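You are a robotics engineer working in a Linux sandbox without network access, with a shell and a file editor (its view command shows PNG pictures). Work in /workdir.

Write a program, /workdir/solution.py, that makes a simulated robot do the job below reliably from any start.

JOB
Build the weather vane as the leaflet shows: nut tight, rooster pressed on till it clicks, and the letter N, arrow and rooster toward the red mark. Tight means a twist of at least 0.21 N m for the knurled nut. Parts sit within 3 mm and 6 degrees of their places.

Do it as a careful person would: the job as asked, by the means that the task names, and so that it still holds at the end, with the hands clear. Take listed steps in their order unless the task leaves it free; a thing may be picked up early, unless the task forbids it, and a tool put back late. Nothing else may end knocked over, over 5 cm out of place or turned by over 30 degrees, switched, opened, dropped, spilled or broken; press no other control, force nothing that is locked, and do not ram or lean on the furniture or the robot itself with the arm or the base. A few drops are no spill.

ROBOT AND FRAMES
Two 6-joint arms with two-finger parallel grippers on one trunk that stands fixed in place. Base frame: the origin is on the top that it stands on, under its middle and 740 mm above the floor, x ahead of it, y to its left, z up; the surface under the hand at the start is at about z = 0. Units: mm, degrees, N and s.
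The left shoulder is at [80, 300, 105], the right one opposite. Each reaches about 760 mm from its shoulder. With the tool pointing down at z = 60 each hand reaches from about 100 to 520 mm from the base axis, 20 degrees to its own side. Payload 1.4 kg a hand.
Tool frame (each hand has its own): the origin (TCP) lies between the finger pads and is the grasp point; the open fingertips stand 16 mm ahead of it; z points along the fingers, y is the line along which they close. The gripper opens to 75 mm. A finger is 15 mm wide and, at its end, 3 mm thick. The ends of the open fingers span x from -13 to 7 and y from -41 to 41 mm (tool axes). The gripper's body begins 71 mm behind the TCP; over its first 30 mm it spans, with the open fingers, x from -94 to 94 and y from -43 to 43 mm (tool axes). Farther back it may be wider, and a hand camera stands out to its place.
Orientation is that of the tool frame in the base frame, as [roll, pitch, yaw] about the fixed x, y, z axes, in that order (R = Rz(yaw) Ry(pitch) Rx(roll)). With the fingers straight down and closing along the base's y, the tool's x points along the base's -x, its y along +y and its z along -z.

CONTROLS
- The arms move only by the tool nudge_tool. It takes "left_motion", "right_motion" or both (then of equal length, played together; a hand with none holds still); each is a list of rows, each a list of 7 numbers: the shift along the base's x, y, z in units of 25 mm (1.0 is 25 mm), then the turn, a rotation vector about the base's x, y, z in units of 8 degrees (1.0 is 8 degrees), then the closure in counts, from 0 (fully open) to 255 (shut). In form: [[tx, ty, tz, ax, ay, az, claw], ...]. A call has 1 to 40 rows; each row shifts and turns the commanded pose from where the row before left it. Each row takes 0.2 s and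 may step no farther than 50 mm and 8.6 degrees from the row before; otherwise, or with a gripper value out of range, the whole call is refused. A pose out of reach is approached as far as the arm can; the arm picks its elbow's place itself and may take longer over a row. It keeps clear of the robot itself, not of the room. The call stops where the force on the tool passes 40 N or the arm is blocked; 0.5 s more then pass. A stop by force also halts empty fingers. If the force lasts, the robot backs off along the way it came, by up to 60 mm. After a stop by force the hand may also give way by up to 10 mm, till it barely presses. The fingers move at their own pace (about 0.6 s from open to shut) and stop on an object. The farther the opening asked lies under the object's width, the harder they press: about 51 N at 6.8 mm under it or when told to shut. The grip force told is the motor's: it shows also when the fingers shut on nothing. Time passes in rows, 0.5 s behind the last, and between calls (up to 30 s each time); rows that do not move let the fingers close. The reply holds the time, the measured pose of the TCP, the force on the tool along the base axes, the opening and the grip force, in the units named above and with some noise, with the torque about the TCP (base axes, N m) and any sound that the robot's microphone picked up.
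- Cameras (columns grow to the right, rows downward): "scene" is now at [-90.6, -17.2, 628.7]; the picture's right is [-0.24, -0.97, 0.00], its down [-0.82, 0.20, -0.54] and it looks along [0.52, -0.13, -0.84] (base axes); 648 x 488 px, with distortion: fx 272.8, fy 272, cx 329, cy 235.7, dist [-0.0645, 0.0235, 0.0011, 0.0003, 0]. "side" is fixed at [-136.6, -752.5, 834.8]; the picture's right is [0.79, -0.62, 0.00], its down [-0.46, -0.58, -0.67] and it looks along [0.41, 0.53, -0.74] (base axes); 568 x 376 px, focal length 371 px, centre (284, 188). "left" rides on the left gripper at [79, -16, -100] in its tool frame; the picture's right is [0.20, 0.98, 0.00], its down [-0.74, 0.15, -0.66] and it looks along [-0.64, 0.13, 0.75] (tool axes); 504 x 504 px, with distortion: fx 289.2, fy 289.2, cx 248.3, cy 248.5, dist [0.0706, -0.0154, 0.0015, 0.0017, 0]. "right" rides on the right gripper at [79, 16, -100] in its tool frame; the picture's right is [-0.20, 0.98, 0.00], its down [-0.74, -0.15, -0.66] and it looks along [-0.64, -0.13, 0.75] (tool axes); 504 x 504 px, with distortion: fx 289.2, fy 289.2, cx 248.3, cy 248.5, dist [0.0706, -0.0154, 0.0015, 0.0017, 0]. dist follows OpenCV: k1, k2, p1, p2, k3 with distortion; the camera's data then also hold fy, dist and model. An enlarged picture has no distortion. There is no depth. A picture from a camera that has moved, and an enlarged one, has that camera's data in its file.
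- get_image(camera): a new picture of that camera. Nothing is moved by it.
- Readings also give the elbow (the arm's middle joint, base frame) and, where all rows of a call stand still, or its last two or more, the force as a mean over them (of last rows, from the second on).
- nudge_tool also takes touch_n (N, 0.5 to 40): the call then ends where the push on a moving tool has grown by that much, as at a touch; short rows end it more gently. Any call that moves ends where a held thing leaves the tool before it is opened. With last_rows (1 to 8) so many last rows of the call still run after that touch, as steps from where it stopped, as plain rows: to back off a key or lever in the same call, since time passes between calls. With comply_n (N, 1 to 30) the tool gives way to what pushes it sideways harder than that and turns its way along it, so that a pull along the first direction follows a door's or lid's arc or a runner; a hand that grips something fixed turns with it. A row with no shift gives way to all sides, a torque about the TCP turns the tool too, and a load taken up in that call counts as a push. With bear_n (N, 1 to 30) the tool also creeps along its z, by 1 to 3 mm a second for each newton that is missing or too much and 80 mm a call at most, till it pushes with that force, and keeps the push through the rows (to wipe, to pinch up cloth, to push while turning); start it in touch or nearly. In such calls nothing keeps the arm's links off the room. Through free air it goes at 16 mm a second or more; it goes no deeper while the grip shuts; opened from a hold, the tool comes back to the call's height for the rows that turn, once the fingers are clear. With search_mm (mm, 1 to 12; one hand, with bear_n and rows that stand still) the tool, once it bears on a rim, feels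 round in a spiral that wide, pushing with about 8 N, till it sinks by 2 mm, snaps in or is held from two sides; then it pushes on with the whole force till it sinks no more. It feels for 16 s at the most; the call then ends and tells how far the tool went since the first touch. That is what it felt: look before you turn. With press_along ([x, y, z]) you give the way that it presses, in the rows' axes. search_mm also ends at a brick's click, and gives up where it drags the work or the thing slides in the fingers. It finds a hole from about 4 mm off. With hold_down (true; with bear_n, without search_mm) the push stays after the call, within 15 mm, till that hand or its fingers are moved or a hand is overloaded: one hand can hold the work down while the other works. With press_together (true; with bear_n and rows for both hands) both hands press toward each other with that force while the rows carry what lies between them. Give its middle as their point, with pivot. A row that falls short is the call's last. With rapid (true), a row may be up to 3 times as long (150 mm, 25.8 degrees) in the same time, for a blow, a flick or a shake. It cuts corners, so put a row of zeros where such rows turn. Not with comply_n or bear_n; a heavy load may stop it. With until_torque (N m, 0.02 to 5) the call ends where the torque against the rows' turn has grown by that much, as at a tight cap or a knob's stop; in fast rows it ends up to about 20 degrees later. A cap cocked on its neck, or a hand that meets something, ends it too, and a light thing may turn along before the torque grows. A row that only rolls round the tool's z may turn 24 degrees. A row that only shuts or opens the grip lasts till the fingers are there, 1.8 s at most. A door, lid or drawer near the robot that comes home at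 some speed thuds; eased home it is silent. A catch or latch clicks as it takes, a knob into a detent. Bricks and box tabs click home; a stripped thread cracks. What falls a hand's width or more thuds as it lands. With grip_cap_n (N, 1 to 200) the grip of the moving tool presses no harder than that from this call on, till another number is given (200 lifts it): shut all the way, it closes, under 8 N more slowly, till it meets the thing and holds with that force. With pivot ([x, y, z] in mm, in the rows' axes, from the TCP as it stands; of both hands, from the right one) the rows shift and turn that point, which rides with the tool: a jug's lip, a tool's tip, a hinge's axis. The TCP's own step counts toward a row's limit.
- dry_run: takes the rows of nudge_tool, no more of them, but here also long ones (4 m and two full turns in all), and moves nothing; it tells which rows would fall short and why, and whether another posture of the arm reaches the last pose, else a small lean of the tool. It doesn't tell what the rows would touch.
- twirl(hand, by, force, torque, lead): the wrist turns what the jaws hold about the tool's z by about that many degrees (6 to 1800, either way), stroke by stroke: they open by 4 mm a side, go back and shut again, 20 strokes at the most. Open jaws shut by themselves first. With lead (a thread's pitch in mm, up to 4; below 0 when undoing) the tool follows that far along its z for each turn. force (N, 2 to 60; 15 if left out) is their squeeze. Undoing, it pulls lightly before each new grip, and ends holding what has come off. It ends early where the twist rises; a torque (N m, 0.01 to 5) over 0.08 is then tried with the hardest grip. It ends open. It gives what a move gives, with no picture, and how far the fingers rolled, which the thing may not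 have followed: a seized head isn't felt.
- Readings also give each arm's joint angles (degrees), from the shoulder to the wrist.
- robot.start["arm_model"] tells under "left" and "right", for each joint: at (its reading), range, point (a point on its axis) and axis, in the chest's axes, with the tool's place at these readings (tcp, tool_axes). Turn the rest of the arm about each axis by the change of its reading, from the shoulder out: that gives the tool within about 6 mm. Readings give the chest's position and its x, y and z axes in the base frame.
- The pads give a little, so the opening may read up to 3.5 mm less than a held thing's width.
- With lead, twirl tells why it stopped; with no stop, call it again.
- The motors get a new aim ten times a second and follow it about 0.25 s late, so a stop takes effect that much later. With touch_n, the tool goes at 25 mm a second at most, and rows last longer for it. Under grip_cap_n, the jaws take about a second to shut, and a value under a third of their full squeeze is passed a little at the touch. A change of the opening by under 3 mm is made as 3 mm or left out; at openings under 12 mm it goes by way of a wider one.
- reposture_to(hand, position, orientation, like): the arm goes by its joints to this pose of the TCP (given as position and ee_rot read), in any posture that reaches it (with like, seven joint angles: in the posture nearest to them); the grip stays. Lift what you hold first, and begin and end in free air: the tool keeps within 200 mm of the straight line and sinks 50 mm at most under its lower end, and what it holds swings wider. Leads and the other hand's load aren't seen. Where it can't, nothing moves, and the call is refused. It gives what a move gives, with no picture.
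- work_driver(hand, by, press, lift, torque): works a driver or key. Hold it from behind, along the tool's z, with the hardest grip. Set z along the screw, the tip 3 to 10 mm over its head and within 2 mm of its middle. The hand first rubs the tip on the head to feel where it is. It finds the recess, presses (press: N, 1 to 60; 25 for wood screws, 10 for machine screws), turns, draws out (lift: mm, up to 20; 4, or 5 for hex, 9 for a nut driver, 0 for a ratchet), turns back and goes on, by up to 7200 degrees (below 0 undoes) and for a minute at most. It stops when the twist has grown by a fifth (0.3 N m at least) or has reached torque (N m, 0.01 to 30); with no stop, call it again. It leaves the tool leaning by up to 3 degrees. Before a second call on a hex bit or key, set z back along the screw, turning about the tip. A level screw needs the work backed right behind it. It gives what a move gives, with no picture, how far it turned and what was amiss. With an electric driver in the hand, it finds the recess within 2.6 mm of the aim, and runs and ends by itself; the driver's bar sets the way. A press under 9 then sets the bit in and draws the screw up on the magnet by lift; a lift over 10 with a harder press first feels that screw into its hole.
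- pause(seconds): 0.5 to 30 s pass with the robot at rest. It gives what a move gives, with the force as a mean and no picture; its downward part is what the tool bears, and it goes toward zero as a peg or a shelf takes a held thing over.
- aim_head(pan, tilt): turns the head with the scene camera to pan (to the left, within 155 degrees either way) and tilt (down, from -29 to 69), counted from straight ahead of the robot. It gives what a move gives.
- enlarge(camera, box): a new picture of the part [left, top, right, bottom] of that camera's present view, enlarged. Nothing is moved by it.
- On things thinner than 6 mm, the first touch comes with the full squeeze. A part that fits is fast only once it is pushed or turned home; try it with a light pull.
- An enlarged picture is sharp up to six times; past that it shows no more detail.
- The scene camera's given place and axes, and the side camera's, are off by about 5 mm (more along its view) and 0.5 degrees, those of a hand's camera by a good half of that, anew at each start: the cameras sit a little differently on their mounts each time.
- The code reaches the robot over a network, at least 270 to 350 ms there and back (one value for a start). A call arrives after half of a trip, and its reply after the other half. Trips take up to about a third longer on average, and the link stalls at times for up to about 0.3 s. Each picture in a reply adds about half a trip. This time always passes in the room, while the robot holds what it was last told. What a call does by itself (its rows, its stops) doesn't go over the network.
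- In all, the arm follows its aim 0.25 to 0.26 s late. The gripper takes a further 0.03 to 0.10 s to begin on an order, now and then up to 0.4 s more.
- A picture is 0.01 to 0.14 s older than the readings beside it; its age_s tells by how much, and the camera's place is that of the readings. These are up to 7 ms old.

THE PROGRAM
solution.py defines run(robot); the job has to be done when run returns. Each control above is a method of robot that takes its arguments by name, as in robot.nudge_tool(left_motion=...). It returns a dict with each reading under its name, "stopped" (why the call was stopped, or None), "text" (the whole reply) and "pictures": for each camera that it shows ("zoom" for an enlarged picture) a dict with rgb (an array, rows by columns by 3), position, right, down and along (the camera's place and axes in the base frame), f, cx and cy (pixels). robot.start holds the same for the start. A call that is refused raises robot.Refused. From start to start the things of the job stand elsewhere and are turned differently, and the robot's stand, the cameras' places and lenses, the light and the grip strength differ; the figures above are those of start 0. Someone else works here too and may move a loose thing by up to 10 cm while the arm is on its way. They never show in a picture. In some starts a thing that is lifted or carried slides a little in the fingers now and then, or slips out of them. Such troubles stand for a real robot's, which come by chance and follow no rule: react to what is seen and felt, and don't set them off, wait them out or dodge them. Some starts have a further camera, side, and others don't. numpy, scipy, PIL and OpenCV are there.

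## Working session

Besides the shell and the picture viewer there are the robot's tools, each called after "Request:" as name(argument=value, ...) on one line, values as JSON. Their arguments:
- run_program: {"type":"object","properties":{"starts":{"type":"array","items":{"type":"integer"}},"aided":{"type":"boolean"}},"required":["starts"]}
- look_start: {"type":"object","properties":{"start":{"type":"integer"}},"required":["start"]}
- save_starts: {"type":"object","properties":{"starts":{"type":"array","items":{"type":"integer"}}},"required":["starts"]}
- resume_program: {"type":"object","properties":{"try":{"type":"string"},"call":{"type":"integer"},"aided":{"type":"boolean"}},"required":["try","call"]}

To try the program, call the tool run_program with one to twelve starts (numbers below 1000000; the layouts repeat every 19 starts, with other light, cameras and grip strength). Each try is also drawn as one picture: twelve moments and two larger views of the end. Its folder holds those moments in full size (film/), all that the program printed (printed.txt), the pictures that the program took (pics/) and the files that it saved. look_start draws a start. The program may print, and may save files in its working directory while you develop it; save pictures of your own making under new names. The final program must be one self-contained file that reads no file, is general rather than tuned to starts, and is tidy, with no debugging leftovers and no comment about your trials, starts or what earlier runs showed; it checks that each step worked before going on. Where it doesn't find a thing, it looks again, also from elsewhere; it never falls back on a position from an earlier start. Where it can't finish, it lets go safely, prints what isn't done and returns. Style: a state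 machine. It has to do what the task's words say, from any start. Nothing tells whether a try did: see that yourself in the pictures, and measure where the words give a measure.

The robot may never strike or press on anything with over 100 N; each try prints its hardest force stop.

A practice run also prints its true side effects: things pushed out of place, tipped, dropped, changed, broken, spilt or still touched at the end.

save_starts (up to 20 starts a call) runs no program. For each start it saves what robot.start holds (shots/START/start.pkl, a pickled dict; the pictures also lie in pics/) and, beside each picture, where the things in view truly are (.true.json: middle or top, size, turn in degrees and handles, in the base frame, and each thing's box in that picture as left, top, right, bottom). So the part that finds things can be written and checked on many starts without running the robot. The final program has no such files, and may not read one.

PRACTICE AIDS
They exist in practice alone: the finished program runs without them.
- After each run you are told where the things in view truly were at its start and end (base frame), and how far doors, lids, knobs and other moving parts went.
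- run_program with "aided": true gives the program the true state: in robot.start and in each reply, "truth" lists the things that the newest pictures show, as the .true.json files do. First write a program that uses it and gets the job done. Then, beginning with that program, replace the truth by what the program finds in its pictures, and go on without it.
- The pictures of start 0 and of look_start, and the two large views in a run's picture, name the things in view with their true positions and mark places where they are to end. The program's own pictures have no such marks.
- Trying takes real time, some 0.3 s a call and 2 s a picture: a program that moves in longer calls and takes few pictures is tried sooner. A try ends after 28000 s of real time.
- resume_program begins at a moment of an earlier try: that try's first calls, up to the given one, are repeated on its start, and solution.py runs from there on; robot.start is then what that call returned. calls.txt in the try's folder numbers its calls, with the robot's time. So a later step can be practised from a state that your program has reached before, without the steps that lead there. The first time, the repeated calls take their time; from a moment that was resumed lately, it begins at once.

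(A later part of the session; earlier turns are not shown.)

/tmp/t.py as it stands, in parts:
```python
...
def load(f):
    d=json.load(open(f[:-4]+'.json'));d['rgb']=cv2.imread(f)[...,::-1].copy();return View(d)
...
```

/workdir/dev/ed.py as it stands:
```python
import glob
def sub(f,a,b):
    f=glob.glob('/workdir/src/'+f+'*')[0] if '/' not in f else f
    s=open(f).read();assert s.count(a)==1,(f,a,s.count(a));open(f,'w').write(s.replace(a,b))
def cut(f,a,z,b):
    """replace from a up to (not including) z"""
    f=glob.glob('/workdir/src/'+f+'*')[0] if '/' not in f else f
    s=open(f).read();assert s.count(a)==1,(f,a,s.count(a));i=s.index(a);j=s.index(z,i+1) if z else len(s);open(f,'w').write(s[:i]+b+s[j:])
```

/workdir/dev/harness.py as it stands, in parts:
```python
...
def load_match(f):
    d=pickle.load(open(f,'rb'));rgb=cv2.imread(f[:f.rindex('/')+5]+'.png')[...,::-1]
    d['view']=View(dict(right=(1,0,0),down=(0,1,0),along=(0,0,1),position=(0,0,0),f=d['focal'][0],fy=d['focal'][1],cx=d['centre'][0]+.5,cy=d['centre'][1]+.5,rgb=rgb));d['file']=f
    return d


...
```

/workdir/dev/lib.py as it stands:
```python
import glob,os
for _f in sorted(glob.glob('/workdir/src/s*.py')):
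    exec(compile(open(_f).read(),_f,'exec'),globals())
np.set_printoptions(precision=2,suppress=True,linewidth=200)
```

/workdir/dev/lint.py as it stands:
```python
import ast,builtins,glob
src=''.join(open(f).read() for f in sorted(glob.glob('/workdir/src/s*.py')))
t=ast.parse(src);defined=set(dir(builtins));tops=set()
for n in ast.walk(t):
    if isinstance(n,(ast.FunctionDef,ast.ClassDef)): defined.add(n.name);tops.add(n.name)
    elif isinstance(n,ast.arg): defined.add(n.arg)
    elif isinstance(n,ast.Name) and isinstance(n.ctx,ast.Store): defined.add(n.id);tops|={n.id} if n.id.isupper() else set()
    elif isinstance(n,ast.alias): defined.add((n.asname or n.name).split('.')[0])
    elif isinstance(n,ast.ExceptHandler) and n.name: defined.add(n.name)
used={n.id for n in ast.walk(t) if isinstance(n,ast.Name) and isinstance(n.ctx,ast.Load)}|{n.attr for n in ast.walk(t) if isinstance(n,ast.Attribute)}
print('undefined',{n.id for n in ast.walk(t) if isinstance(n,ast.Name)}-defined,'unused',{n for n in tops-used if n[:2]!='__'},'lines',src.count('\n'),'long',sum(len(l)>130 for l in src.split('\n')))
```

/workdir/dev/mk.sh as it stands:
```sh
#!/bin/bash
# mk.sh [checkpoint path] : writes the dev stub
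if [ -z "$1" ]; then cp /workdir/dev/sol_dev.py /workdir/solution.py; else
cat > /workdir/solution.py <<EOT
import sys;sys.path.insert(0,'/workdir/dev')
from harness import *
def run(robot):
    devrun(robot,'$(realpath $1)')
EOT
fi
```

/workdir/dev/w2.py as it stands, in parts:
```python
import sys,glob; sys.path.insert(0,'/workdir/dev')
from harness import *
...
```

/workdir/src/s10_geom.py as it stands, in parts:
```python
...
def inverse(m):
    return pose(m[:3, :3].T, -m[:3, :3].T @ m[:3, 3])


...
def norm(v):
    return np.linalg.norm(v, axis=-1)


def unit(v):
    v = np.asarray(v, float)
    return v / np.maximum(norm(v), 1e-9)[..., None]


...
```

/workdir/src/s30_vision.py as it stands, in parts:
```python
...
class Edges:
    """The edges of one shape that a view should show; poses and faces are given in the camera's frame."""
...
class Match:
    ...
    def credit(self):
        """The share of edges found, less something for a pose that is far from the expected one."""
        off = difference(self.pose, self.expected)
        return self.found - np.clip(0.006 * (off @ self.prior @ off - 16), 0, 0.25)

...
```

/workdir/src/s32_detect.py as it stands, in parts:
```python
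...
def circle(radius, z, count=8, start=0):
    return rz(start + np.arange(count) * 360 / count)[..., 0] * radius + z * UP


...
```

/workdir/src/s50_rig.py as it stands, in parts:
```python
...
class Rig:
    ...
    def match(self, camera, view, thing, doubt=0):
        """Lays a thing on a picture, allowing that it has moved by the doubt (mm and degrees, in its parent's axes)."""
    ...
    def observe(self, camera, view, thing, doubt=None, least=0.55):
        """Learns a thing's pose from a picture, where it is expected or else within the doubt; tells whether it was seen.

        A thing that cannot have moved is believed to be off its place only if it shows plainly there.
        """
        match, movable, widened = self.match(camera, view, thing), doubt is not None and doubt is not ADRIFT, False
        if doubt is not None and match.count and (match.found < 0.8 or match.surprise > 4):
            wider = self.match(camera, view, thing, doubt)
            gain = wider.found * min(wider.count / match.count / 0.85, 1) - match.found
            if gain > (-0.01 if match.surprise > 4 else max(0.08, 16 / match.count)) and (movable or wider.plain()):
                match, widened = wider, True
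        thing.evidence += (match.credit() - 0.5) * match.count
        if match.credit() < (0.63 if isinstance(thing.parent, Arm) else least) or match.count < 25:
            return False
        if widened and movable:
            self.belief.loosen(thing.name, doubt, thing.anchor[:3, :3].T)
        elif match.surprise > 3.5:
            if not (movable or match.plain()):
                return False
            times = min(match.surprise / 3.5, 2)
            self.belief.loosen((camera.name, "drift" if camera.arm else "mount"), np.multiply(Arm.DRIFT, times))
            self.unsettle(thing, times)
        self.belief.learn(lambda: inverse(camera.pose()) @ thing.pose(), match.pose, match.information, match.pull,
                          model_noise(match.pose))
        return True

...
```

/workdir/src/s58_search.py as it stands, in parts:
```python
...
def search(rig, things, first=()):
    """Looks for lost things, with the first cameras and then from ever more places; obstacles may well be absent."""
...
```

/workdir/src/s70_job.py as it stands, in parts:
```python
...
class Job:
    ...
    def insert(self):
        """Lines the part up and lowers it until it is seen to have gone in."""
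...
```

View /workdir/v/a.png

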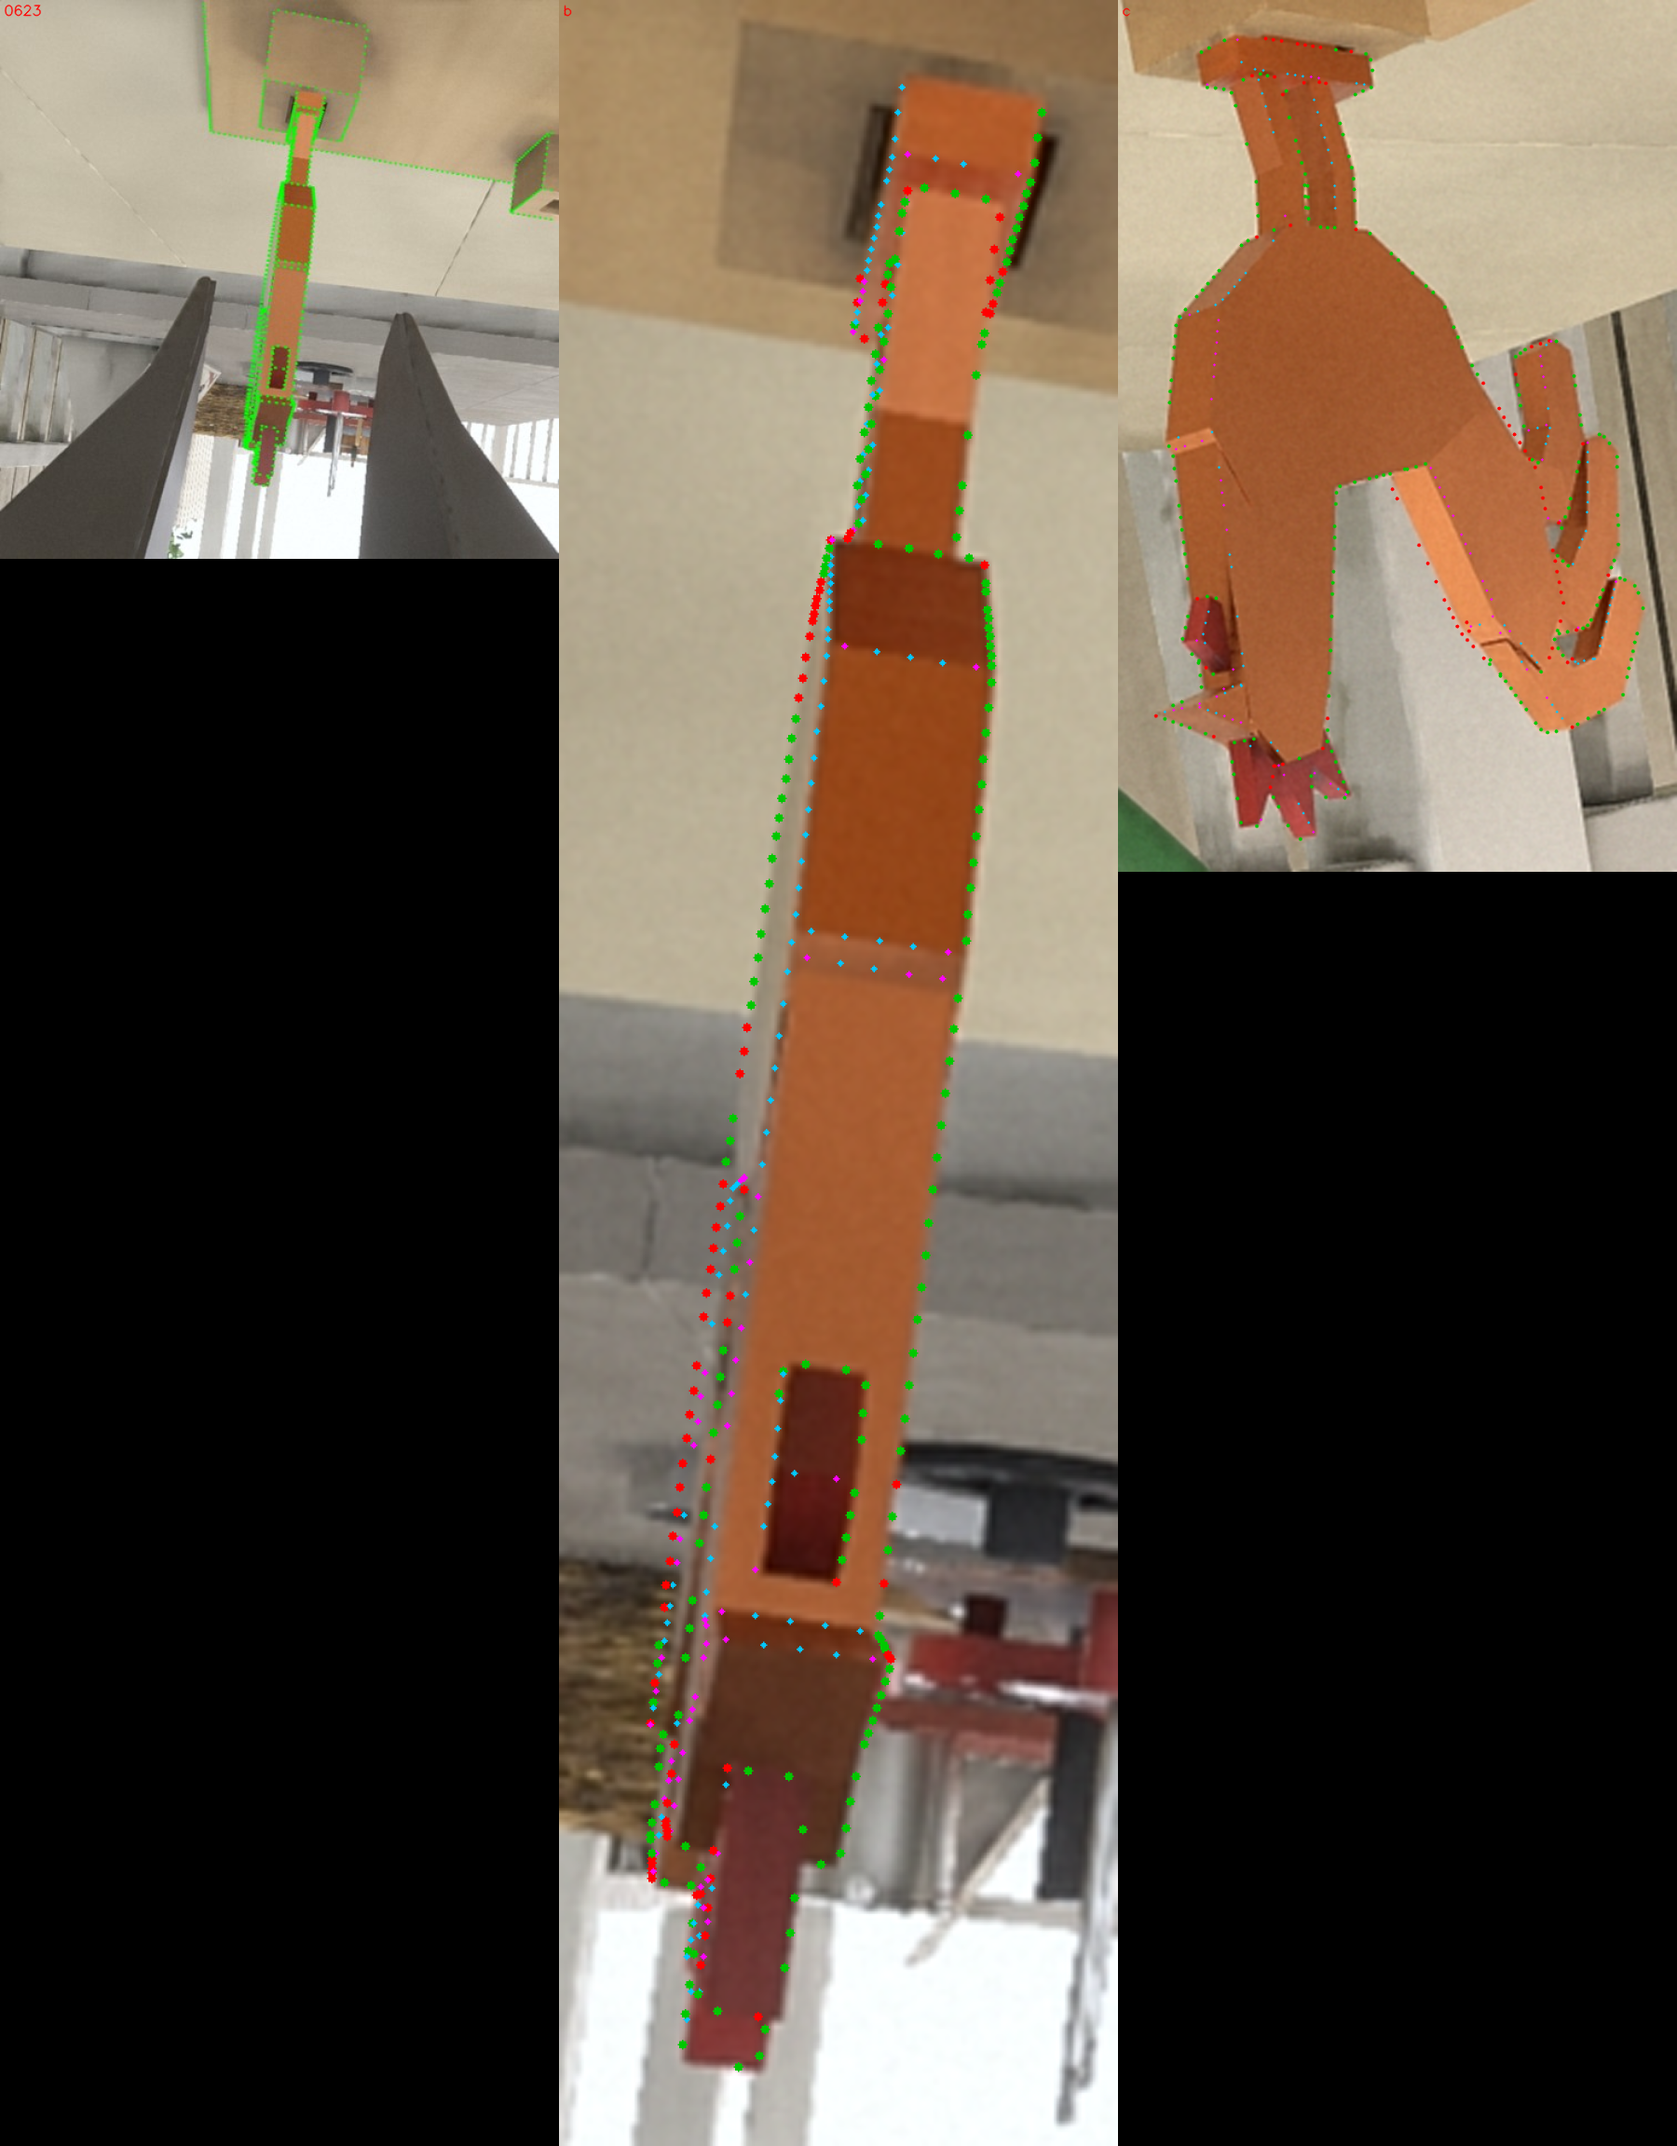

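```bash
cd /workdir && cat > dev/w3.py <<'EOF'
import sys,glob,pickle,collections; import numpy as np
sc=collections.defaultdict(list)
for f in glob.glob('runs/%s*/m/*.pkl'%sys.argv[1]):
    d=pickle.load(open(f,'rb')); sc[d['name']].append(d['found'])
for k,v in sc.items():
    v=np.array(v); print('%-11s n=%4d'%(k,len(v)),' '.join('%3d'%(100*x/len(v)) for x in np.histogram(v,[0,.3,.45,.55,.6,.65,.7,.75,.8,.9,1.01])[0]))
print('bins 0,.3,.45,.55,.6,.65,.7,.75,.8,.9')
EOF
python3 dev/w3.py 047; cat > dev/w4.py <<'EOF'
import sys,glob; sys.path.insert(0,'/workdir/dev')
from harness import *
# per model point: mean miss and share supported, face-on and oblique views of the rooster
acc={}
for f in sorted(glob.glob('runs/047_*/m/*_rooster.pkl')):
    d=pickle.load(open(f,'rb'))
    if d['found']<0.6: continue
    eye=inverse(d['pose'])[:3,3]; s=unit(eye-(0,0,50))
    if abs(s[1])<0.3 or d['focal'][0]/norm(eye)<2: continue
    d=load_match(f)
    e=Edges(d['view'],SHAPES['rooster'],d['pose'],d['faces'],most=5000)
    if len(e.points)<50: continue
    e.search(max(3,1.5*e.scale))
    k=e.strength.argmax(1); miss=e.offsets[np.arange(len(k)),k]/e.scale; st=e.strength.max(1)
    for p,m,g,o in zip(e.points,miss,st,e.outer):
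        if o: acc.setdefault((round(p[0],1),round(p[2],1)),[]).append((m if g>0.3 else np.nan,abs(s[1])))
im=np.full((1200,1150,3),255,np.uint8)
for (x,z),r in acc.items():
    r=np.array(r)
    if len(r)<6: continue
    p=(int((x+65)*10),int((105-z)*10)); share=np.isfinite(r[:,0]).mean(); m=np.nanmedian(r[:,0]) if share>0.2 else 0
    col=(0,0,0) if share<0.5 else (0,0,255) if m<-0.25 else (255,0,0) if m>0.25 else (0,180,0)
    cv2.circle(im,p,4,col,-1)
    if share>=0.5 and abs(m)>0.35: cv2.putText(im,'%.1f'%m,(p[0]+5,p[1]),0,0.35,col,1)
cv2.imwrite('v/a.png',im)
EOF
python3 dev/w4.py
```

```text
N           n= 425   1   1   1   0   1   4   9  16  52  11
mast        n=1316   0   0   1   2   5  10  19  21  31   5
holder      n= 351   0   0   0   1   2   1  12  15  43  21
E           n= 360   0   0   0   0   0   4   6   8  40  39
nut         n= 479   3   1   0   0   1   2   8  10  43  26
S           n= 399   1   0   1   1   2   2  10  20  56   5
small ball  n= 584   0   0   0   0   0   1   1   6  44  45
base        n= 366   1   1   4   6   8  12  16  16  22  10
cross       n=1194   0   0   0   0   0   2   6  19  61   5
W           n= 371   1   2   2   1   3   9  24  19  25  10
arrow       n= 405   1   1   1   1   1   2   5   9  60  14
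rooster     n= 271   0   1   2   6   3   3   8  19  46   7
large ball  n= 336   1   0   1   0   0   0   1   4  39  49
sleeve      n= 298   9   4   1   1   0   0   1   1  25  55
other       n=  24   0   0   0   0   0   0   0   4  50  45
bins 0,.3,.45,.55,.6,.65,.7,.75,.8,.9
```

View /workdir/v/a.png

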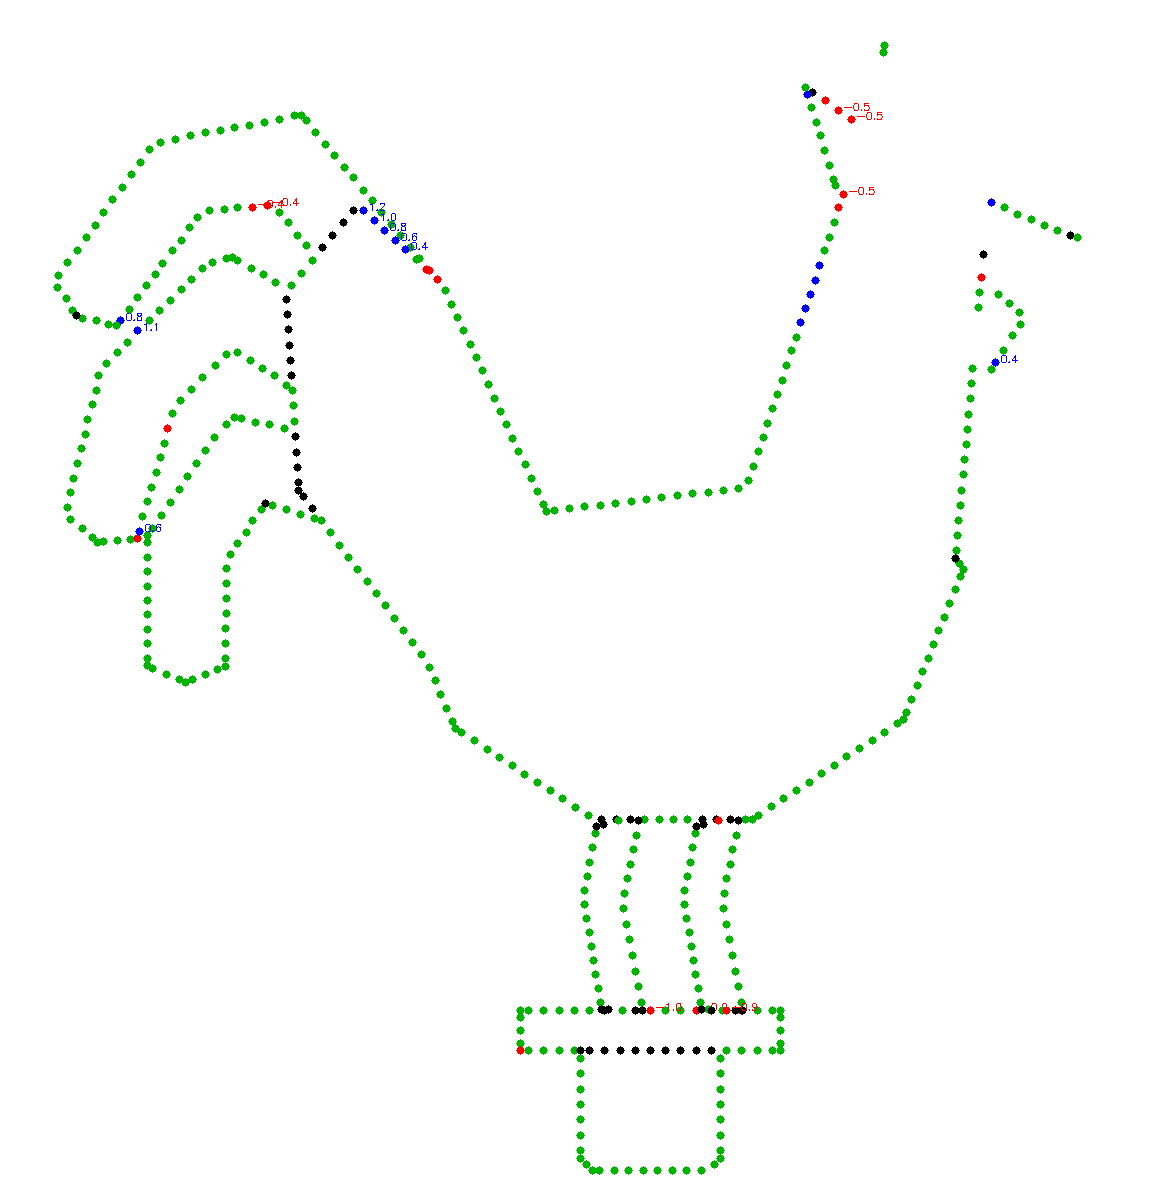

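```bash
cd /workdir && cat > /tmp/e.py <<'EOF'
import sys; sys.path.insert(0,'/workdir/dev')
from ed import *
sub('s50', 'min(wider.count / match.count / 0.85, 1) - match.found', 'min(wider.count / match.count / 0.85, 1) - match.credit()')
EOF
python3 /tmp/e.py; python3 dev/lint.py; dev/mk.sh; cat solution.py; for d in runs/04[0-6]_*; do rm -rf $d/m $d/ov $d/pics $d/ck_*; done; for d in runs/047_*; do rm -rf $d/pics; done; du -sh /workdir
```

```text
undefined set() unused set() lines 2986 long 0
import sys;sys.path.insert(0,'/workdir/dev')
from harness import *
def run(robot):
    devrun(robot)
3.9G	/workdir
```

Request:
run_program(starts=[129,134,137,138,139,140,141,142,143,144,145,146])

```text
start 129: the program ran to its end; ended at 1299 s after 648 calls; force stops 0; side effects: none; picture: runs/048_start129/film.png
truly, at the start (base frame, mm): vane mast middle [397.0, 248.0, 115.0], turned -72.0 degrees; spacer sleeve middle [343.0, 101.0, 13.0], turned -144.0 degrees; large copper ball middle [242.0, -236.0, 25.0], turned 110.0 degrees; compass cross middle [428.0, -298.0, 12.0], turned 137.0 degrees; north letter middle [277.0, 325.0, 41.0], turned -72.0 degrees; east letter middle [314.0, 211.0, 41.0], turned -72.0 degrees; south letter middle [259.0, 382.0, 41.0], turned -72.0 degrees; west letter middle [296.0, 268.0, 41.0], turned -72.0 degrees; small copper ball middle [268.0, -25.0, 16.0], turned -177.0 degrees; vane arrow middle [567.0, 174.0, 23.0], turned -66.0 degrees; knurled nut middle [133.0, -211.0, 7.0], turned -100.0 degrees; copper rooster middle [354.0, 381.0, 70.0], turned -72.0 degrees; letter holder middle [329.0, 310.0, 22.0], turned -72.0 degrees; arrow stand middle [519.0, 223.0, 16.0], turned -85.0 degrees; weather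 vane leaflet middle [699.0, -235.0, 133.0], turned -91.0 degrees; porch watering can middle [740.0, 400.0, 151.0], turned -85.0 degrees
truly, at the end (base frame, mm): vane mast middle [390.0, 0.0, 128.0], turned -88.0 degrees; spacer sleeve middle [390.0, 0.0, 73.0], turned 158.0 degrees; large copper ball middle [390.0, 0.0, 111.0], turned 133.0 degrees; compass cross middle [390.0, 0.0, 148.0], turned 179.0 degrees; north letter middle [389.0, -85.0, 169.0], turned -91.0 degrees; east letter middle [305.0, 1.0, 169.0], turned -1.0 degrees; south letter middle [391.0, 85.0, 169.0], turned -91.0 degrees; west letter middle [475.0, -1.0, 169.0], turned -1.0 degrees; small copper ball middle [390.0, 1.0, 176.0], turned -169.0 degrees; vane arrow middle [390.0, -6.0, 229.0], turned -89.0 degrees; knurled nut middle [390.0, 0.0, 199.0], turned 20.0 degrees; copper rooster middle [390.0, 9.0, 296.0], turned -89.0 degrees; letter holder middle [328.0, 310.0, 22.0], turned -72.0 degrees
base -90.1 calls 648 real 3009

start 134: the program ran to its end; ended at 1447 s after 720 calls; force stops 0; side effects: none; picture: runs/048_start134/film.png
truly, at the start (base frame, mm): vane mast middle [368.0, 27.0, 115.0], turned -89.0 degrees; spacer sleeve middle [454.0, -526.0, 13.0], turned 82.0 degrees; large copper ball middle [286.0, -545.0, 25.0], turned -94.0 degrees; compass cross middle [388.0, -345.0, 12.0], turned 13.0 degrees; north letter middle [276.0, 136.0, 41.0], turned -89.0 degrees; east letter middle [278.0, 16.0, 41.0], turned -89.0 degrees; south letter middle [276.0, 196.0, 41.0], turned -89.0 degrees; west letter middle [277.0, 76.0, 41.0], turned -89.0 degrees; small copper ball middle [175.0, -184.0, 16.0], turned -115.0 degrees; vane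 arrow middle [174.0, 195.0, 23.0], turned -77.0 degrees; knurled nut middle [165.0, -302.0, 7.0], turned -73.0 degrees; copper rooster middle [366.0, 166.0, 70.0], turned -89.0 degrees; arrow stand middle [450.0, 120.0, 16.0], turned -90.0 degrees; letter holder middle [322.0, 106.0, 22.0], turned -89.0 degrees; weather vane leaflet middle [634.0, -453.0, 133.0], turned -93.0 degrees; porch watering can middle [690.0, 250.0, 151.0], turned -85.0 degrees
truly, at the end (base frame, mm): vane mast middle [340.0, -150.0, 128.0], turned -180.0 degrees; spacer sleeve middle [340.0, -150.0, 73.0], turned 164.0 degrees; large copper ball middle [340.0, -150.0, 111.0], turned -23.0 degrees; compass cross middle [340.0, -150.0, 148.0], turned 0.0 degrees; north letter middle [339.0, -235.0, 169.0], turned -90.0 degrees; east letter middle [238.0, -166.0, 3.0], turned 143.0 degrees; south letter middle [340.0, -65.0, 169.0], turned -90.0 degrees; west letter middle [425.0, -150.0, 169.0], turned 180.0 degrees; small copper ball middle [340.0, -150.0, 176.0], turned -108.0 degrees; vane arrow middle [341.0, -156.0, 229.0], turned -88.0 degrees; knurled nut middle [340.0, -150.0, 199.0], turned -70.0 degrees; copper rooster middle [340.0, -141.0, 296.0], turned -88.0 degrees; weather vane leaflet middle [634.0, -453.0, 133.0], turned -93.0 degrees
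base -89.8 calls 720 real 3157

start 137: the program ran to its end; ended at 1298 s after 643 calls; force stops 0; side effects: none; picture: runs/048_start137/film.png
truly, at the start (base frame, mm): vane mast middle [311.0, -141.0, 115.0], turned -57.0 degrees; spacer sleeve middle [220.0, -764.0, 13.0], turned 177.0 degrees; large copper ball middle [260.0, -405.0, 25.0], turned 5.0 degrees; compass cross middle [370.0, -603.0, 12.0], turned 11.0 degrees; north letter middle [176.0, -97.0, 41.0], turned -57.0 degrees; east letter middle [241.0, -198.0, 41.0], turned -57.0 degrees; south letter middle [144.0, -47.0, 41.0], turned -57.0 degrees; west letter middle [209.0, -147.0, 41.0], turned -57.0 degrees; small copper ball middle [107.0, -512.0, 16.0], turned -86.0 degrees; vane arrow middle [508.0, -182.0, 23.0], turned -115.0 degrees; knurled nut middle [330.0, -807.0, 7.0], turned -126.0 degrees; copper rooster middle [236.0, -24.0, 70.0], turned -57.0 degrees; arrow stand middle [441.0, -51.0, 16.0], turned -78.0 degrees; letter holder middle [230.0, -98.0, 22.0], turned -57.0 degrees; porch watering can middle [740.0, 100.0, 151.0], turned -85.0 degrees; weather vane leaflet middle [718.0, -591.0, 133.0], turned -86.0 degrees
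truly, at the end (base frame, mm): vane mast middle [390.0, -300.0, 128.0], turned -90.0 degrees; spacer sleeve middle [390.0, -300.0, 73.0], turned -122.0 degrees; large copper ball middle [390.0, -301.0, 111.0], turned 77.0 degrees; compass cross middle [390.0, -300.0, 148.0], turned 90.0 degrees; north letter middle [389.0, -385.0, 169.0], turned -90.0 degrees; east letter middle [305.0, -300.0, 169.0], turned 0.0 degrees; south letter middle [390.0, -216.0, 169.0], turned -90.0 degrees; west letter middle [475.0, -301.0, 169.0], turned 180.0 degrees; small copper ball middle [390.0, -300.0, 176.0], turned 21.0 degrees; vane arrow middle [391.0, -307.0, 229.0], turned -89.0 degrees; knurled nut middle [390.0, -300.0, 199.0], turned -80.0 degrees; copper rooster middle [390.0, -291.0, 296.0], turned -89.0 degrees
base -89.2 calls 643 real 2889

start 138: the program ran to its end; ended at 1396 s after 647 calls; force stops 0; side effects: none; picture: runs/048_start138/film.png
truly, at the start (base frame, mm): vane mast middle [331.0, -62.0, 115.0], turned -98.0 degrees; spacer sleeve middle [227.0, -223.0, 13.0], turned -88.0 degrees; large copper ball middle [186.0, -587.0, 25.0], turned 31.0 degrees; compass cross middle [360.0, -498.0, 12.0], turned 100.0 degrees; north letter middle [258.0, 60.0, 41.0], turned -98.0 degrees; east letter middle [240.0, -59.0, 41.0], turned -98.0 degrees; south letter middle [266.0, 119.0, 41.0], turned -98.0 degrees; west letter middle [249.0, 1.0, 41.0], turned -98.0 degrees; small copper ball middle [275.0, -680.0, 16.0], turned -79.0 degrees; vane arrow middle [535.0, 59.0, 23.0], turned -91.0 degrees; knurled nut middle [43.0, -445.0, 7.0], turned -15.0 degrees; copper rooster middle [351.0, 76.0, 70.0], turned -98.0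 degrees; arrow stand middle [450.0, 20.0, 16.0], turned -90.0 degrees; weather vane leaflet middle [668.0, -461.0, 133.0], turned -86.0 degrees; letter holder middle [298.0, 24.0, 22.0], turned -98.0 degrees; porch watering can middle [690.0, 150.0, 151.0], turned -85.0 degrees
truly, at the end (base frame, mm): vane mast middle [340.0, -250.0, 128.0], turned -180.0 degrees; spacer sleeve middle [341.0, -250.0, 73.0], turned -167.0 degrees; large copper ball middle [340.0, -250.0, 111.0], turned 117.0 degrees; compass cross middle [340.0, -250.0, 148.0], turned 89.0 degrees; north letter middle [339.0, -335.0, 169.0], turned -91.0 degrees; east letter middle [255.0, -249.0, 169.0], turned -1.0 degrees; south letter middle [341.0, -166.0, 169.0], turned -92.0 degrees; west letter middle [425.0, -251.0, 169.0], turned 179.0 degrees; small copper ball middle [340.0, -250.0, 176.0], turned 5.0 degrees; vane arrow middle [341.0, -257.0, 229.0], turned -88.0 degrees; knurled nut middle [340.0, -250.0, 199.0], turned 133.0 degrees; copper rooster middle [340.0, -241.0, 296.0], turned -88.0 degrees
base -90.5 calls 647 real 3014

start 139: the program ran to its end; ended at 1353 s after 674 calls; force stops 0; side effects: none; picture: runs/048_start139/film.png
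truly, at the start (base frame, mm): vane mast middle [327.0, 29.0, 115.0], turned -73.0 degrees; spacer sleeve middle [181.0, -587.0, 13.0], turned -16.0 degrees; large copper ball middle [127.0, -672.0, 25.0], turned 161.0 degrees; compass cross middle [345.0, -443.0, 12.0], turned 166.0 degrees; north letter middle [209.0, 109.0, 41.0], turned -73.0 degrees; east letter middle [244.0, -6.0, 41.0], turned -73.0 degrees; south letter middle [192.0, 166.0, 41.0], turned -73.0 degrees; west letter middle [226.0, 52.0, 41.0], turned -73.0 degrees; small copper ball middle [274.0, -151.0, 16.0], turned 102.0 degrees; vane arrow middle [584.0, 95.0, 23.0], turned -81.0 degrees; knurled nut middle [262.0, -287.0, 7.0], turned 178.0 degrees; copper rooster middle [287.0, 163.0, 70.0], turned -73.0 degrees; letter holder middle [261.0, 93.0, 22.0], turned -73.0 degrees; arrow stand middle [500.0, 70.0, 16.0], turned -90.0 degrees; weather vane leaflet middle [629.0, -530.0, 133.0], turned -100.0 degrees; porch watering can middle [740.0, 200.0, 151.0], turned -85.0 degrees
truly, at the end (base frame, mm): vane mast middle [390.0, -200.0, 128.0], turned -90.0 degrees; spacer sleeve middle [390.0, -200.0, 73.0], turned 94.0 degrees; large copper ball middle [390.0, -200.0, 111.0], turned -101.0 degrees; compass cross middle [391.0, -200.0, 148.0], turned 180.0 degrees; north letter middle [390.0, -285.0, 169.0], turned -91.0 degrees; east letter middle [306.0, -199.0, 169.0], turned 0.0 degrees; south letter middle [391.0, -115.0, 169.0], turned -90.0 degrees; west letter middle [476.0, -200.0, 169.0], turned 180.0 degrees; small copper ball middle [390.0, -200.0, 176.0], turned 164.0 degrees; vane arrow middle [391.0, -207.0, 229.0], turned -89.0 degrees; knurled nut middle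 [390.0, -200.0, 199.0], turned 133.0 degrees; copper rooster middle [390.0, -191.0, 296.0], turned -89.0 degrees; weather vane leaflet middle [629.0, -530.0, 133.0], turned -100.0 degrees
pick: there is no room to take the S like this
base -90.3 calls 674 real 2940

start 140: the program ran to its end; ended at 1562 s after 752 calls; force stops 0; side effects: none; picture: runs/048_start140/film.png
truly, at the start (base frame, mm): vane mast middle [268.0, 372.0, 115.0], turned -101.0 degrees; spacer sleeve middle [247.0, 175.0, 13.0], turned 52.0 degrees; large copper ball middle [140.0, 139.0, 25.0], turned -111.0 degrees; compass cross middle [361.0, -42.0, 12.0], turned -90.0 degrees; north letter middle [200.0, 497.0, 41.0], turned -101.0 degrees; east letter middle [178.0, 379.0, 41.0], turned -101.0 degrees; south letter middle [211.0, 556.0, 41.0], turned -101.0 degrees; west letter middle [189.0, 438.0, 41.0], turned -101.0 degrees; small copper ball middle [241.0, 97.0, 16.0], turned 46.0 degrees; vane arrow middle [490.0, 387.0, 23.0], turned -80.0 degrees; knurled nut middle [191.0, -235.0, 7.0], turned 118.0 degrees; copper rooster middle [294.0, 509.0, 70.0], turned -101.0 degrees; letter holder middle [239.0, 459.0, 22.0], turned -101.0 degrees; weather vane leaflet middle [606.0, -110.0, 133.0], turned -93.0 degrees; arrow stand middle [424.0, 503.0, 16.0], turned -71.0 degrees
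truly, at the end (base frame, mm): vane mast middle [390.0, 200.0, 128.0], turned -89.0 degrees; spacer sleeve middle [389.0, 200.0, 73.0], turned 101.0 degrees; large copper ball middle [390.0, 199.0, 111.0], turned -107.0 degrees; compass cross middle [390.0, 200.0, 148.0], turned 0.0 degrees; north letter middle [390.0, 114.0, 169.0], turned -91.0 degrees; east letter middle [305.0, 200.0, 169.0], turned 0.0 degrees; south letter middle [390.0, 284.0, 169.0], turned -90.0 degrees; west letter middle [475.0, 199.0, 169.0], turned 180.0 degrees; small copper ball middle [390.0, 199.0, 176.0], turned 67.0 degrees; vane arrow middle [390.0, 193.0, 229.0], turned -90.0 degrees; knurled nut middle [390.0, 200.0, 199.0], turned 158.0 degrees; copper rooster middle [390.0, 209.0, 296.0], turned -90.0 degrees; letter holder middle [239.0, 460.0, 22.0], turned -101.0 degrees; arrow stand middle [424.0, 503.0, 16.0], turned -71.0 degrees
base -89.9 calls 752 real 3306

start 141: the program ran to its end; ended at 1559 s after 727 calls; force stops 0; side effects: none; picture: runs/048_start141/film.png
truly, at the start (base frame, mm): vane mast middle [366.0, 111.0, 115.0], turned -84.0 degrees; spacer sleeve middle [389.0, -513.0, 13.0], turned -149.0 degrees; large copper ball middle [171.0, -436.0, 25.0], turned 154.0 degrees; compass cross middle [452.0, -281.0, 12.0], turned -39.0 degrees; north letter middle [265.0, 211.0, 41.0], turned -84.0 degrees; east letter middle [278.0, 92.0, 41.0], turned -84.0 degrees; south letter middle [258.0, 270.0, 41.0], turned -84.0 degrees; west letter middle [271.0, 151.0, 41.0], turned -84.0 degrees; small copper ball middle [154.0, -322.0, 16.0], turned 61.0 degrees; vane arrow middle [315.0, 12.0, 23.0], turned -176.0 degrees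; knurled nut middle [253.0, -275.0, 7.0], turned -66.0 degrees; copper rooster middle [351.0, 250.0, 70.0], turned -84.0 degrees; letter holder middle [313.0, 186.0, 22.0], turned -84.0 degrees; arrow stand middle [500.0, 170.0, 16.0], turned -90.0 degrees; weather vane leaflet middle [698.0, -452.0, 133.0], turned -90.0 degrees; porch watering can middle [740.0, 300.0, 151.0], turned -85.0 degrees
truly, at the end (base frame, mm): vane mast middle [390.0, -100.0, 128.0], turned -177.0 degrees; spacer sleeve middle [390.0, -100.0, 73.0], turned -85.0 degrees; large copper ball middle [389.0, -100.0, 111.0], turned 178.0 degrees; compass cross middle [390.0, -100.0, 148.0], turned -1.0 degrees; north letter middle [388.0, -185.0, 169.0], turned -91.0 degrees; east letter middle [305.0, -99.0, 169.0], turned -1.0 degrees; south letter middle [391.0, -15.0, 169.0], turned -92.0 degrees; west letter middle [475.0, -101.0, 169.0], turned 179.0 degrees; small copper ball middle [390.0, -100.0, 176.0], turned 139.0 degrees; vane arrow middle [390.0, -106.0, 229.0], turned -92.0 degrees; knurled nut middle [390.0, -100.0, 199.0], turned -20.0 degrees; copper rooster middle [391.0, -91.0, 296.0], turned -92.0 degrees; letter holder middle [312.0, 186.0, 22.0], turned -83.0 degrees
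pick: the rooster is not where it was
base -90.3 calls 727 real 3467

start 142: the program ran to its end; ended at 1402 s after 747 calls; force stops 0; side effects: none; picture: runs/048_start142/film.png
truly, at the start (base frame, mm): vane mast middle [366.0, 63.0, 115.0], turned -77.0 degrees; spacer sleeve middle [275.0, -77.0, 13.0], turned -78.0 degrees; large copper ball middle [307.0, -560.0, 25.0], turned -151.0 degrees; compass cross middle [288.0, -260.0, 12.0], turned 33.0 degrees; north letter middle [253.0, 149.0, 41.0], turned -77.0 degrees; east letter middle [281.0, 32.0, 41.0], turned -77.0 degrees; south letter middle [239.0, 207.0, 41.0], turned -77.0 degrees; west letter middle [267.0, 90.0, 41.0], turned -77.0 degrees; small copper ball middle [461.0, -396.0, 16.0], turned -63.0 degrees; vane arrow middle [491.0, 136.0, 23.0], turned 109.0 degrees; knurled nut middle [261.0, -434.0, 7.0], turned -79.0 degrees; copper rooster middle [334.0, 198.0, 70.0], turned -77.0 degrees; letter holder middle [304.0, 130.0, 22.0], turned -77.0 degrees; weather vane leaflet middle [670.0, -293.0, 133.0], turned -104.0 degrees; arrow stand middle [543.0, 85.0, 16.0], turned -71.0 degrees; porch watering can middle [740.0, 300.0, 151.0], turned -85.0 degrees
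truly, at the end (base frame, mm): vane mast middle [390.0, -100.0, 128.0], turned -89.0 degrees; spacer sleeve middle [391.0, -100.0, 73.0], turned -100.0 degrees; large copper ball middle [391.0, -100.0, 111.0], turned -89.0 degrees; compass cross middle [390.0, -100.0, 148.0], turned 90.0 degrees; north letter middle [390.0, -185.0, 169.0], turned -90.0 degrees; east letter middle [306.0, -100.0, 169.0], turned 0.0 degrees; south letter middle [390.0, -16.0, 169.0], turned -90.0 degrees; west letter middle [475.0, -100.0, 169.0], turned -179.0 degrees; small copper ball middle [391.0, -100.0, 176.0], turned -13.0 degrees; vane arrow middle [391.0, -107.0, 229.0], turned -89.0 degrees; knurled nut middle [390.0, -100.0, 199.0], turned -4.0 degrees; copper rooster middle [390.0, -91.0, 296.0], turned -89.0 degrees; letter holder middle [304.0, 130.0, 22.0], turned -76.0 degrees
base -91.4 calls 747 real 3225

start 143: the program ran to its end; ended at 1466 s after 662 calls; force stops 0; side effects: none; picture: runs/048_start143/film.png
truly, at the start (base frame, mm): vane mast middle [392.0, 77.0, 115.0], turned -86.0 degrees; spacer sleeve middle [239.0, -69.0, 13.0], turned 88.0 degrees; large copper ball middle [498.0, -200.0, 25.0], turned 162.0 degrees; compass cross middle [292.0, -429.0, 12.0], turned -57.0 degrees; north letter middle [294.0, 180.0, 41.0], turned -86.0 degrees; east letter middle [303.0, 60.0, 41.0], turned -86.0 degrees; south letter middle [289.0, 240.0, 41.0], turned -86.0 degrees; west letter middle [299.0, 120.0, 41.0], turned -86.0 degrees; small copper ball middle [540.0, -286.0, 16.0], turned -19.0 degrees; vane arrow middle [517.0, 5.0, 23.0], turned 65.0 degrees; knurled nut middle [386.0, -255.0, 7.0], turned 118.0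 degrees; copper rooster middle [382.0, 216.0, 70.0], turned -86.0 degrees; letter holder middle [341.0, 154.0, 22.0], turned -86.0 degrees; arrow stand middle [500.0, 170.0, 16.0], turned -90.0 degrees; weather vane leaflet middle [718.0, -416.0, 133.0], turned -88.0 degrees; porch watering can middle [740.0, 300.0, 151.0], turned -85.0 degrees
truly, at the end (base frame, mm): vane mast middle [390.0, -100.0, 128.0], turned -90.0 degrees; spacer sleeve middle [390.0, -100.0, 73.0], turned 79.0 degrees; large copper ball middle [389.0, -100.0, 111.0], turned 165.0 degrees; compass cross middle [390.0, -100.0, 148.0], turned 0.0 degrees; north letter middle [389.0, -186.0, 169.0], turned -90.0 degrees; east letter middle [305.0, -100.0, 169.0], turned 0.0 degrees; south letter middle [390.0, -15.0, 169.0], turned -90.0 degrees; west letter middle [474.0, -101.0, 169.0], turned 180.0 degrees; small copper ball middle [389.0, -101.0, 176.0], turned 12.0 degrees; vane arrow middle [390.0, -107.0, 229.0], turned -89.0 degrees; knurled nut middle [390.0, -100.0, 199.0], turned 86.0 degrees; copper rooster middle [390.0, -91.0, 296.0], turned -89.0 degrees; letter holder middle [341.0, 154.0, 22.0], turned -85.0 degrees
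insert: the right arm cannot hold the large ball in line
insert: the left arm cannot hold the large ball in line
base -89.6 calls 662 real 3321

start 144: the program ran to its end; ended at 1676 s after 791 calls; force stops 0; side effects: none; picture: runs/048_start144/film.png
truly, at the start (base frame, mm): vane mast middle [297.0, 73.0, 115.0], turned -105.0 degrees; spacer sleeve middle [271.0, -612.0, 13.0], turned -115.0 degrees; large copper ball middle [171.0, -98.0, 25.0], turned 140.0 degrees; compass cross middle [426.0, -312.0, 12.0], turned -7.0 degrees; north letter middle [239.0, 203.0, 41.0], turned -105.0 degrees; east letter middle [208.0, 87.0, 41.0], turned -105.0 degrees; south letter middle [255.0, 261.0, 41.0], turned -105.0 degrees; west letter middle [223.0, 145.0, 41.0], turned -105.0 degrees; small copper ball middle [86.0, -610.0, 16.0], turned 69.0 degrees; vane arrow middle [518.0, -20.0, 23.0], turned -72.0 degrees; knurled nut middle [141.0, -405.0, 7.0], turned 32.0 degrees; copper rooster middle [334.0, 207.0, 70.0], turned -105.0 degrees; letter holder middle [275.0, 162.0, 22.0], turned -105.0 degrees; weather vane leaflet middle [663.0, -424.0, 133.0], turned -89.0 degrees; arrow stand middle [465.0, 25.0, 16.0], turned -68.0 degrees; porch watering can middle [690.0, 250.0, 151.0], turned -85.0 degrees
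truly, at the end (base frame, mm): vane mast middle [340.0, -150.0, 128.0], turned -178.0 degrees; spacer sleeve middle [340.0, -150.0, 73.0], turned -17.0 degrees; large copper ball middle [339.0, -150.0, 111.0], turned 164.0 degrees; compass cross middle [340.0, -150.0, 148.0], turned 0.0 degrees; north letter middle [339.0, -235.0, 169.0], turned -90.0 degrees; east letter middle [255.0, -149.0, 169.0], turned -1.0 degrees; south letter middle [341.0, -65.0, 169.0], turned -91.0 degrees; west letter middle [425.0, -150.0, 169.0], turned 180.0 degrees; small copper ball middle [340.0, -150.0, 176.0], turned -144.0 degrees; vane arrow middle [340.0, -157.0, 229.0], turned -91.0 degrees; knurled nut middle [340.0, -150.0, 199.0], turned 108.0 degrees; copper rooster middle [340.0, -141.0, 296.0], turned -90.0 degrees; letter holder middle [275.0, 163.0, 22.0], turned -105.0 degrees
carry: the small ball slipped out of the fingers
pick: the rooster is not where it was
base -90.5 calls 791 real 3569

start 145: the program ran to its end; ended at 1316 s after 648 calls; force stops 0; side effects: none; picture: runs/048_start145/film.png
truly, at the start (base frame, mm): vane mast middle [376.0, 272.0, 115.0], turned -71.0 degrees; spacer sleeve middle [167.0, 19.0, 13.0], turned -162.0 degrees; large copper ball middle [257.0, -216.0, 25.0], turned -55.0 degrees; compass cross middle [469.0, -113.0, 12.0], turned -16.0 degrees; north letter middle [255.0, 346.0, 41.0], turned -71.0 degrees; east letter middle [294.0, 233.0, 41.0], turned -71.0 degrees; south letter middle [235.0, 403.0, 41.0], turned -71.0 degrees; west letter middle [275.0, 289.0, 41.0], turned -71.0 degrees; small copper ball middle [228.0, -450.0, 16.0], turned 43.0 degrees; vane arrow middle [273.0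, 109.0, 24.0], turned -171.0 degrees; knurled nut middle [376.0, -351.0, 7.0], turned 106.0 degrees; copper rooster middle [331.0, 403.0, 70.0], turned -71.0 degrees; letter holder middle [307.0, 333.0, 22.0], turned -71.0 degrees; arrow stand middle [500.0, 320.0, 16.0], turned -90.0 degrees; weather vane leaflet middle [698.0, -220.0, 133.0], turned -90.0 degrees; porch watering can middle [740.0, 450.0, 151.0], turned -85.0 degrees
truly, at the end (base frame, mm): vane mast middle [390.0, 50.0, 128.0], turned -90.0 degrees; spacer sleeve middle [389.0, 50.0, 73.0], turned 156.0 degrees; large copper ball middle [389.0, 50.0, 111.0], turned -15.0 degrees; compass cross middle [390.0, 50.0, 148.0], turned -1.0 degrees; north letter middle [389.0, -35.0, 169.0], turned -91.0 degrees; east letter middle [305.0, 51.0, 169.0], turned -1.0 degrees; south letter middle [391.0, 135.0, 169.0], turned -91.0 degrees; west letter middle [474.0, 49.0, 169.0], turned 0.0 degrees; small copper ball middle [390.0, 50.0, 176.0], turned 176.0 degrees; vane arrow middle [390.0, 44.0, 229.0], turned -91.0 degrees; knurled nut middle [390.0, 50.0, 199.0], turned 144.0 degrees; copper rooster middle [390.0, 59.0, 296.0], turned -90.0 degrees; letter holder middle [307.0, 333.0, 22.0], turned -71.0 degrees; arrow stand middle [500.0, 320.0, 16.0], turned -90.0 degrees
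base -88.9 calls 648 real 2978

start 146: the program ran to its end; ended at 1453 s after 681 calls; force stops 0; side effects: none; picture: runs/048_start146/film.png
truly, at the start (base frame, mm): vane mast middle [388.0, 126.0, 115.0], turned -81.0 degrees; spacer sleeve middle [307.0, -465.0, 13.0], turned -149.0 degrees; large copper ball middle [433.0, -286.0, 25.0], turned -65.0 degrees; compass cross middle [183.0, -98.0, 12.0], turned -19.0 degrees; north letter middle [282.0, 220.0, 41.0], turned -81.0 degrees; east letter middle [301.0, 102.0, 41.0], turned -81.0 degrees; south letter middle [272.0, 279.0, 41.0], turned -81.0 degrees; west letter middle [291.0, 161.0, 41.0], turned -81.0 degrees; small copper ball middle [251.0, -287.0, 16.0], turned 75.0 degrees; vane arrow middle [506.0, -12.0, 23.0], turned 103.0 degrees; knurled nut middle [399.0, -424.0, 7.0], turned -104.0 degrees; copper rooster middle [366.0, 263.0, 70.0], turned -81.0 degrees; letter holder middle [331.0, 198.0, 22.0], turned -81.0 degrees; arrow stand middle [500.0, 170.0, 16.0], turned -90.0 degrees; weather vane leaflet middle [669.0, -374.0, 133.0], turned -85.0 degrees; porch watering can middle [740.0, 300.0, 151.0], turned -85.0 degrees
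truly, at the end (base frame, mm): vane mast middle [390.0, -100.0, 128.0], turned -89.0 degrees; spacer sleeve middle [390.0, -100.0, 73.0], turned -83.0 degrees; large copper ball middle [389.0, -100.0, 111.0], turned -39.0 degrees; compass cross middle [390.0, -100.0, 148.0], turned 0.0 degrees; north letter middle [390.0, -185.0, 169.0], turned -90.0 degrees; east letter middle [305.0, -100.0, 169.0], turned 0.0 degrees; south letter middle [391.0, -15.0, 169.0], turned -90.0 degrees; west letter middle [475.0, -100.0, 169.0], turned 180.0 degrees; small copper ball middle [390.0, -100.0, 176.0], turned 59.0 degrees; vane arrow middle [390.0, -106.0, 229.0], turned -88.0 degrees; knurled nut middle [390.0, -100.0, 199.0], turned -72.0 degrees; copper rooster middle [389.0, -91.0, 296.0], turned -88.0 degrees; letter holder middle [327.0, 197.0, 22.0], turned -81.0 degrees
base -89.4 calls 681 real 3174
```

```bash
cd /workdir; grep -n "^== .* E call\|^== .* small ball call" runs/048_start134/log.txt | head -30
```

```text
597:== choose E call 299 t544 real1098
598:== pick E call 299 t544 real1098
611:== carry E call 308 t566 real1128
622:== insert E call 313 t582 real1161
651:== release E call 322 t591 real1194
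655:== check E call 325 t598 real1206
660:== choose E call 326 t598 real1209
661:== choose small ball call 326 t598 real1209
662:== pick small ball call 326 t598 real1209
674:== carry small ball call 336 t622 real1242
678:== put_down small ball call 337 t622 real1244
683:== choose small ball call 341 t630 real1256
684:== find small ball call 341 t630 real1256
694:== choose small ball call 351 t668 real1401
695:== pick small ball call 351 t668 real1401
705:== carry small ball call 359 t712 real1426
715:== insert small ball call 364 t723 real1459
767:== release small ball call 383 t748 real1532
771:== check small ball call 386 t754 real1546
781:== choose small ball call 387 t754 real1548
```

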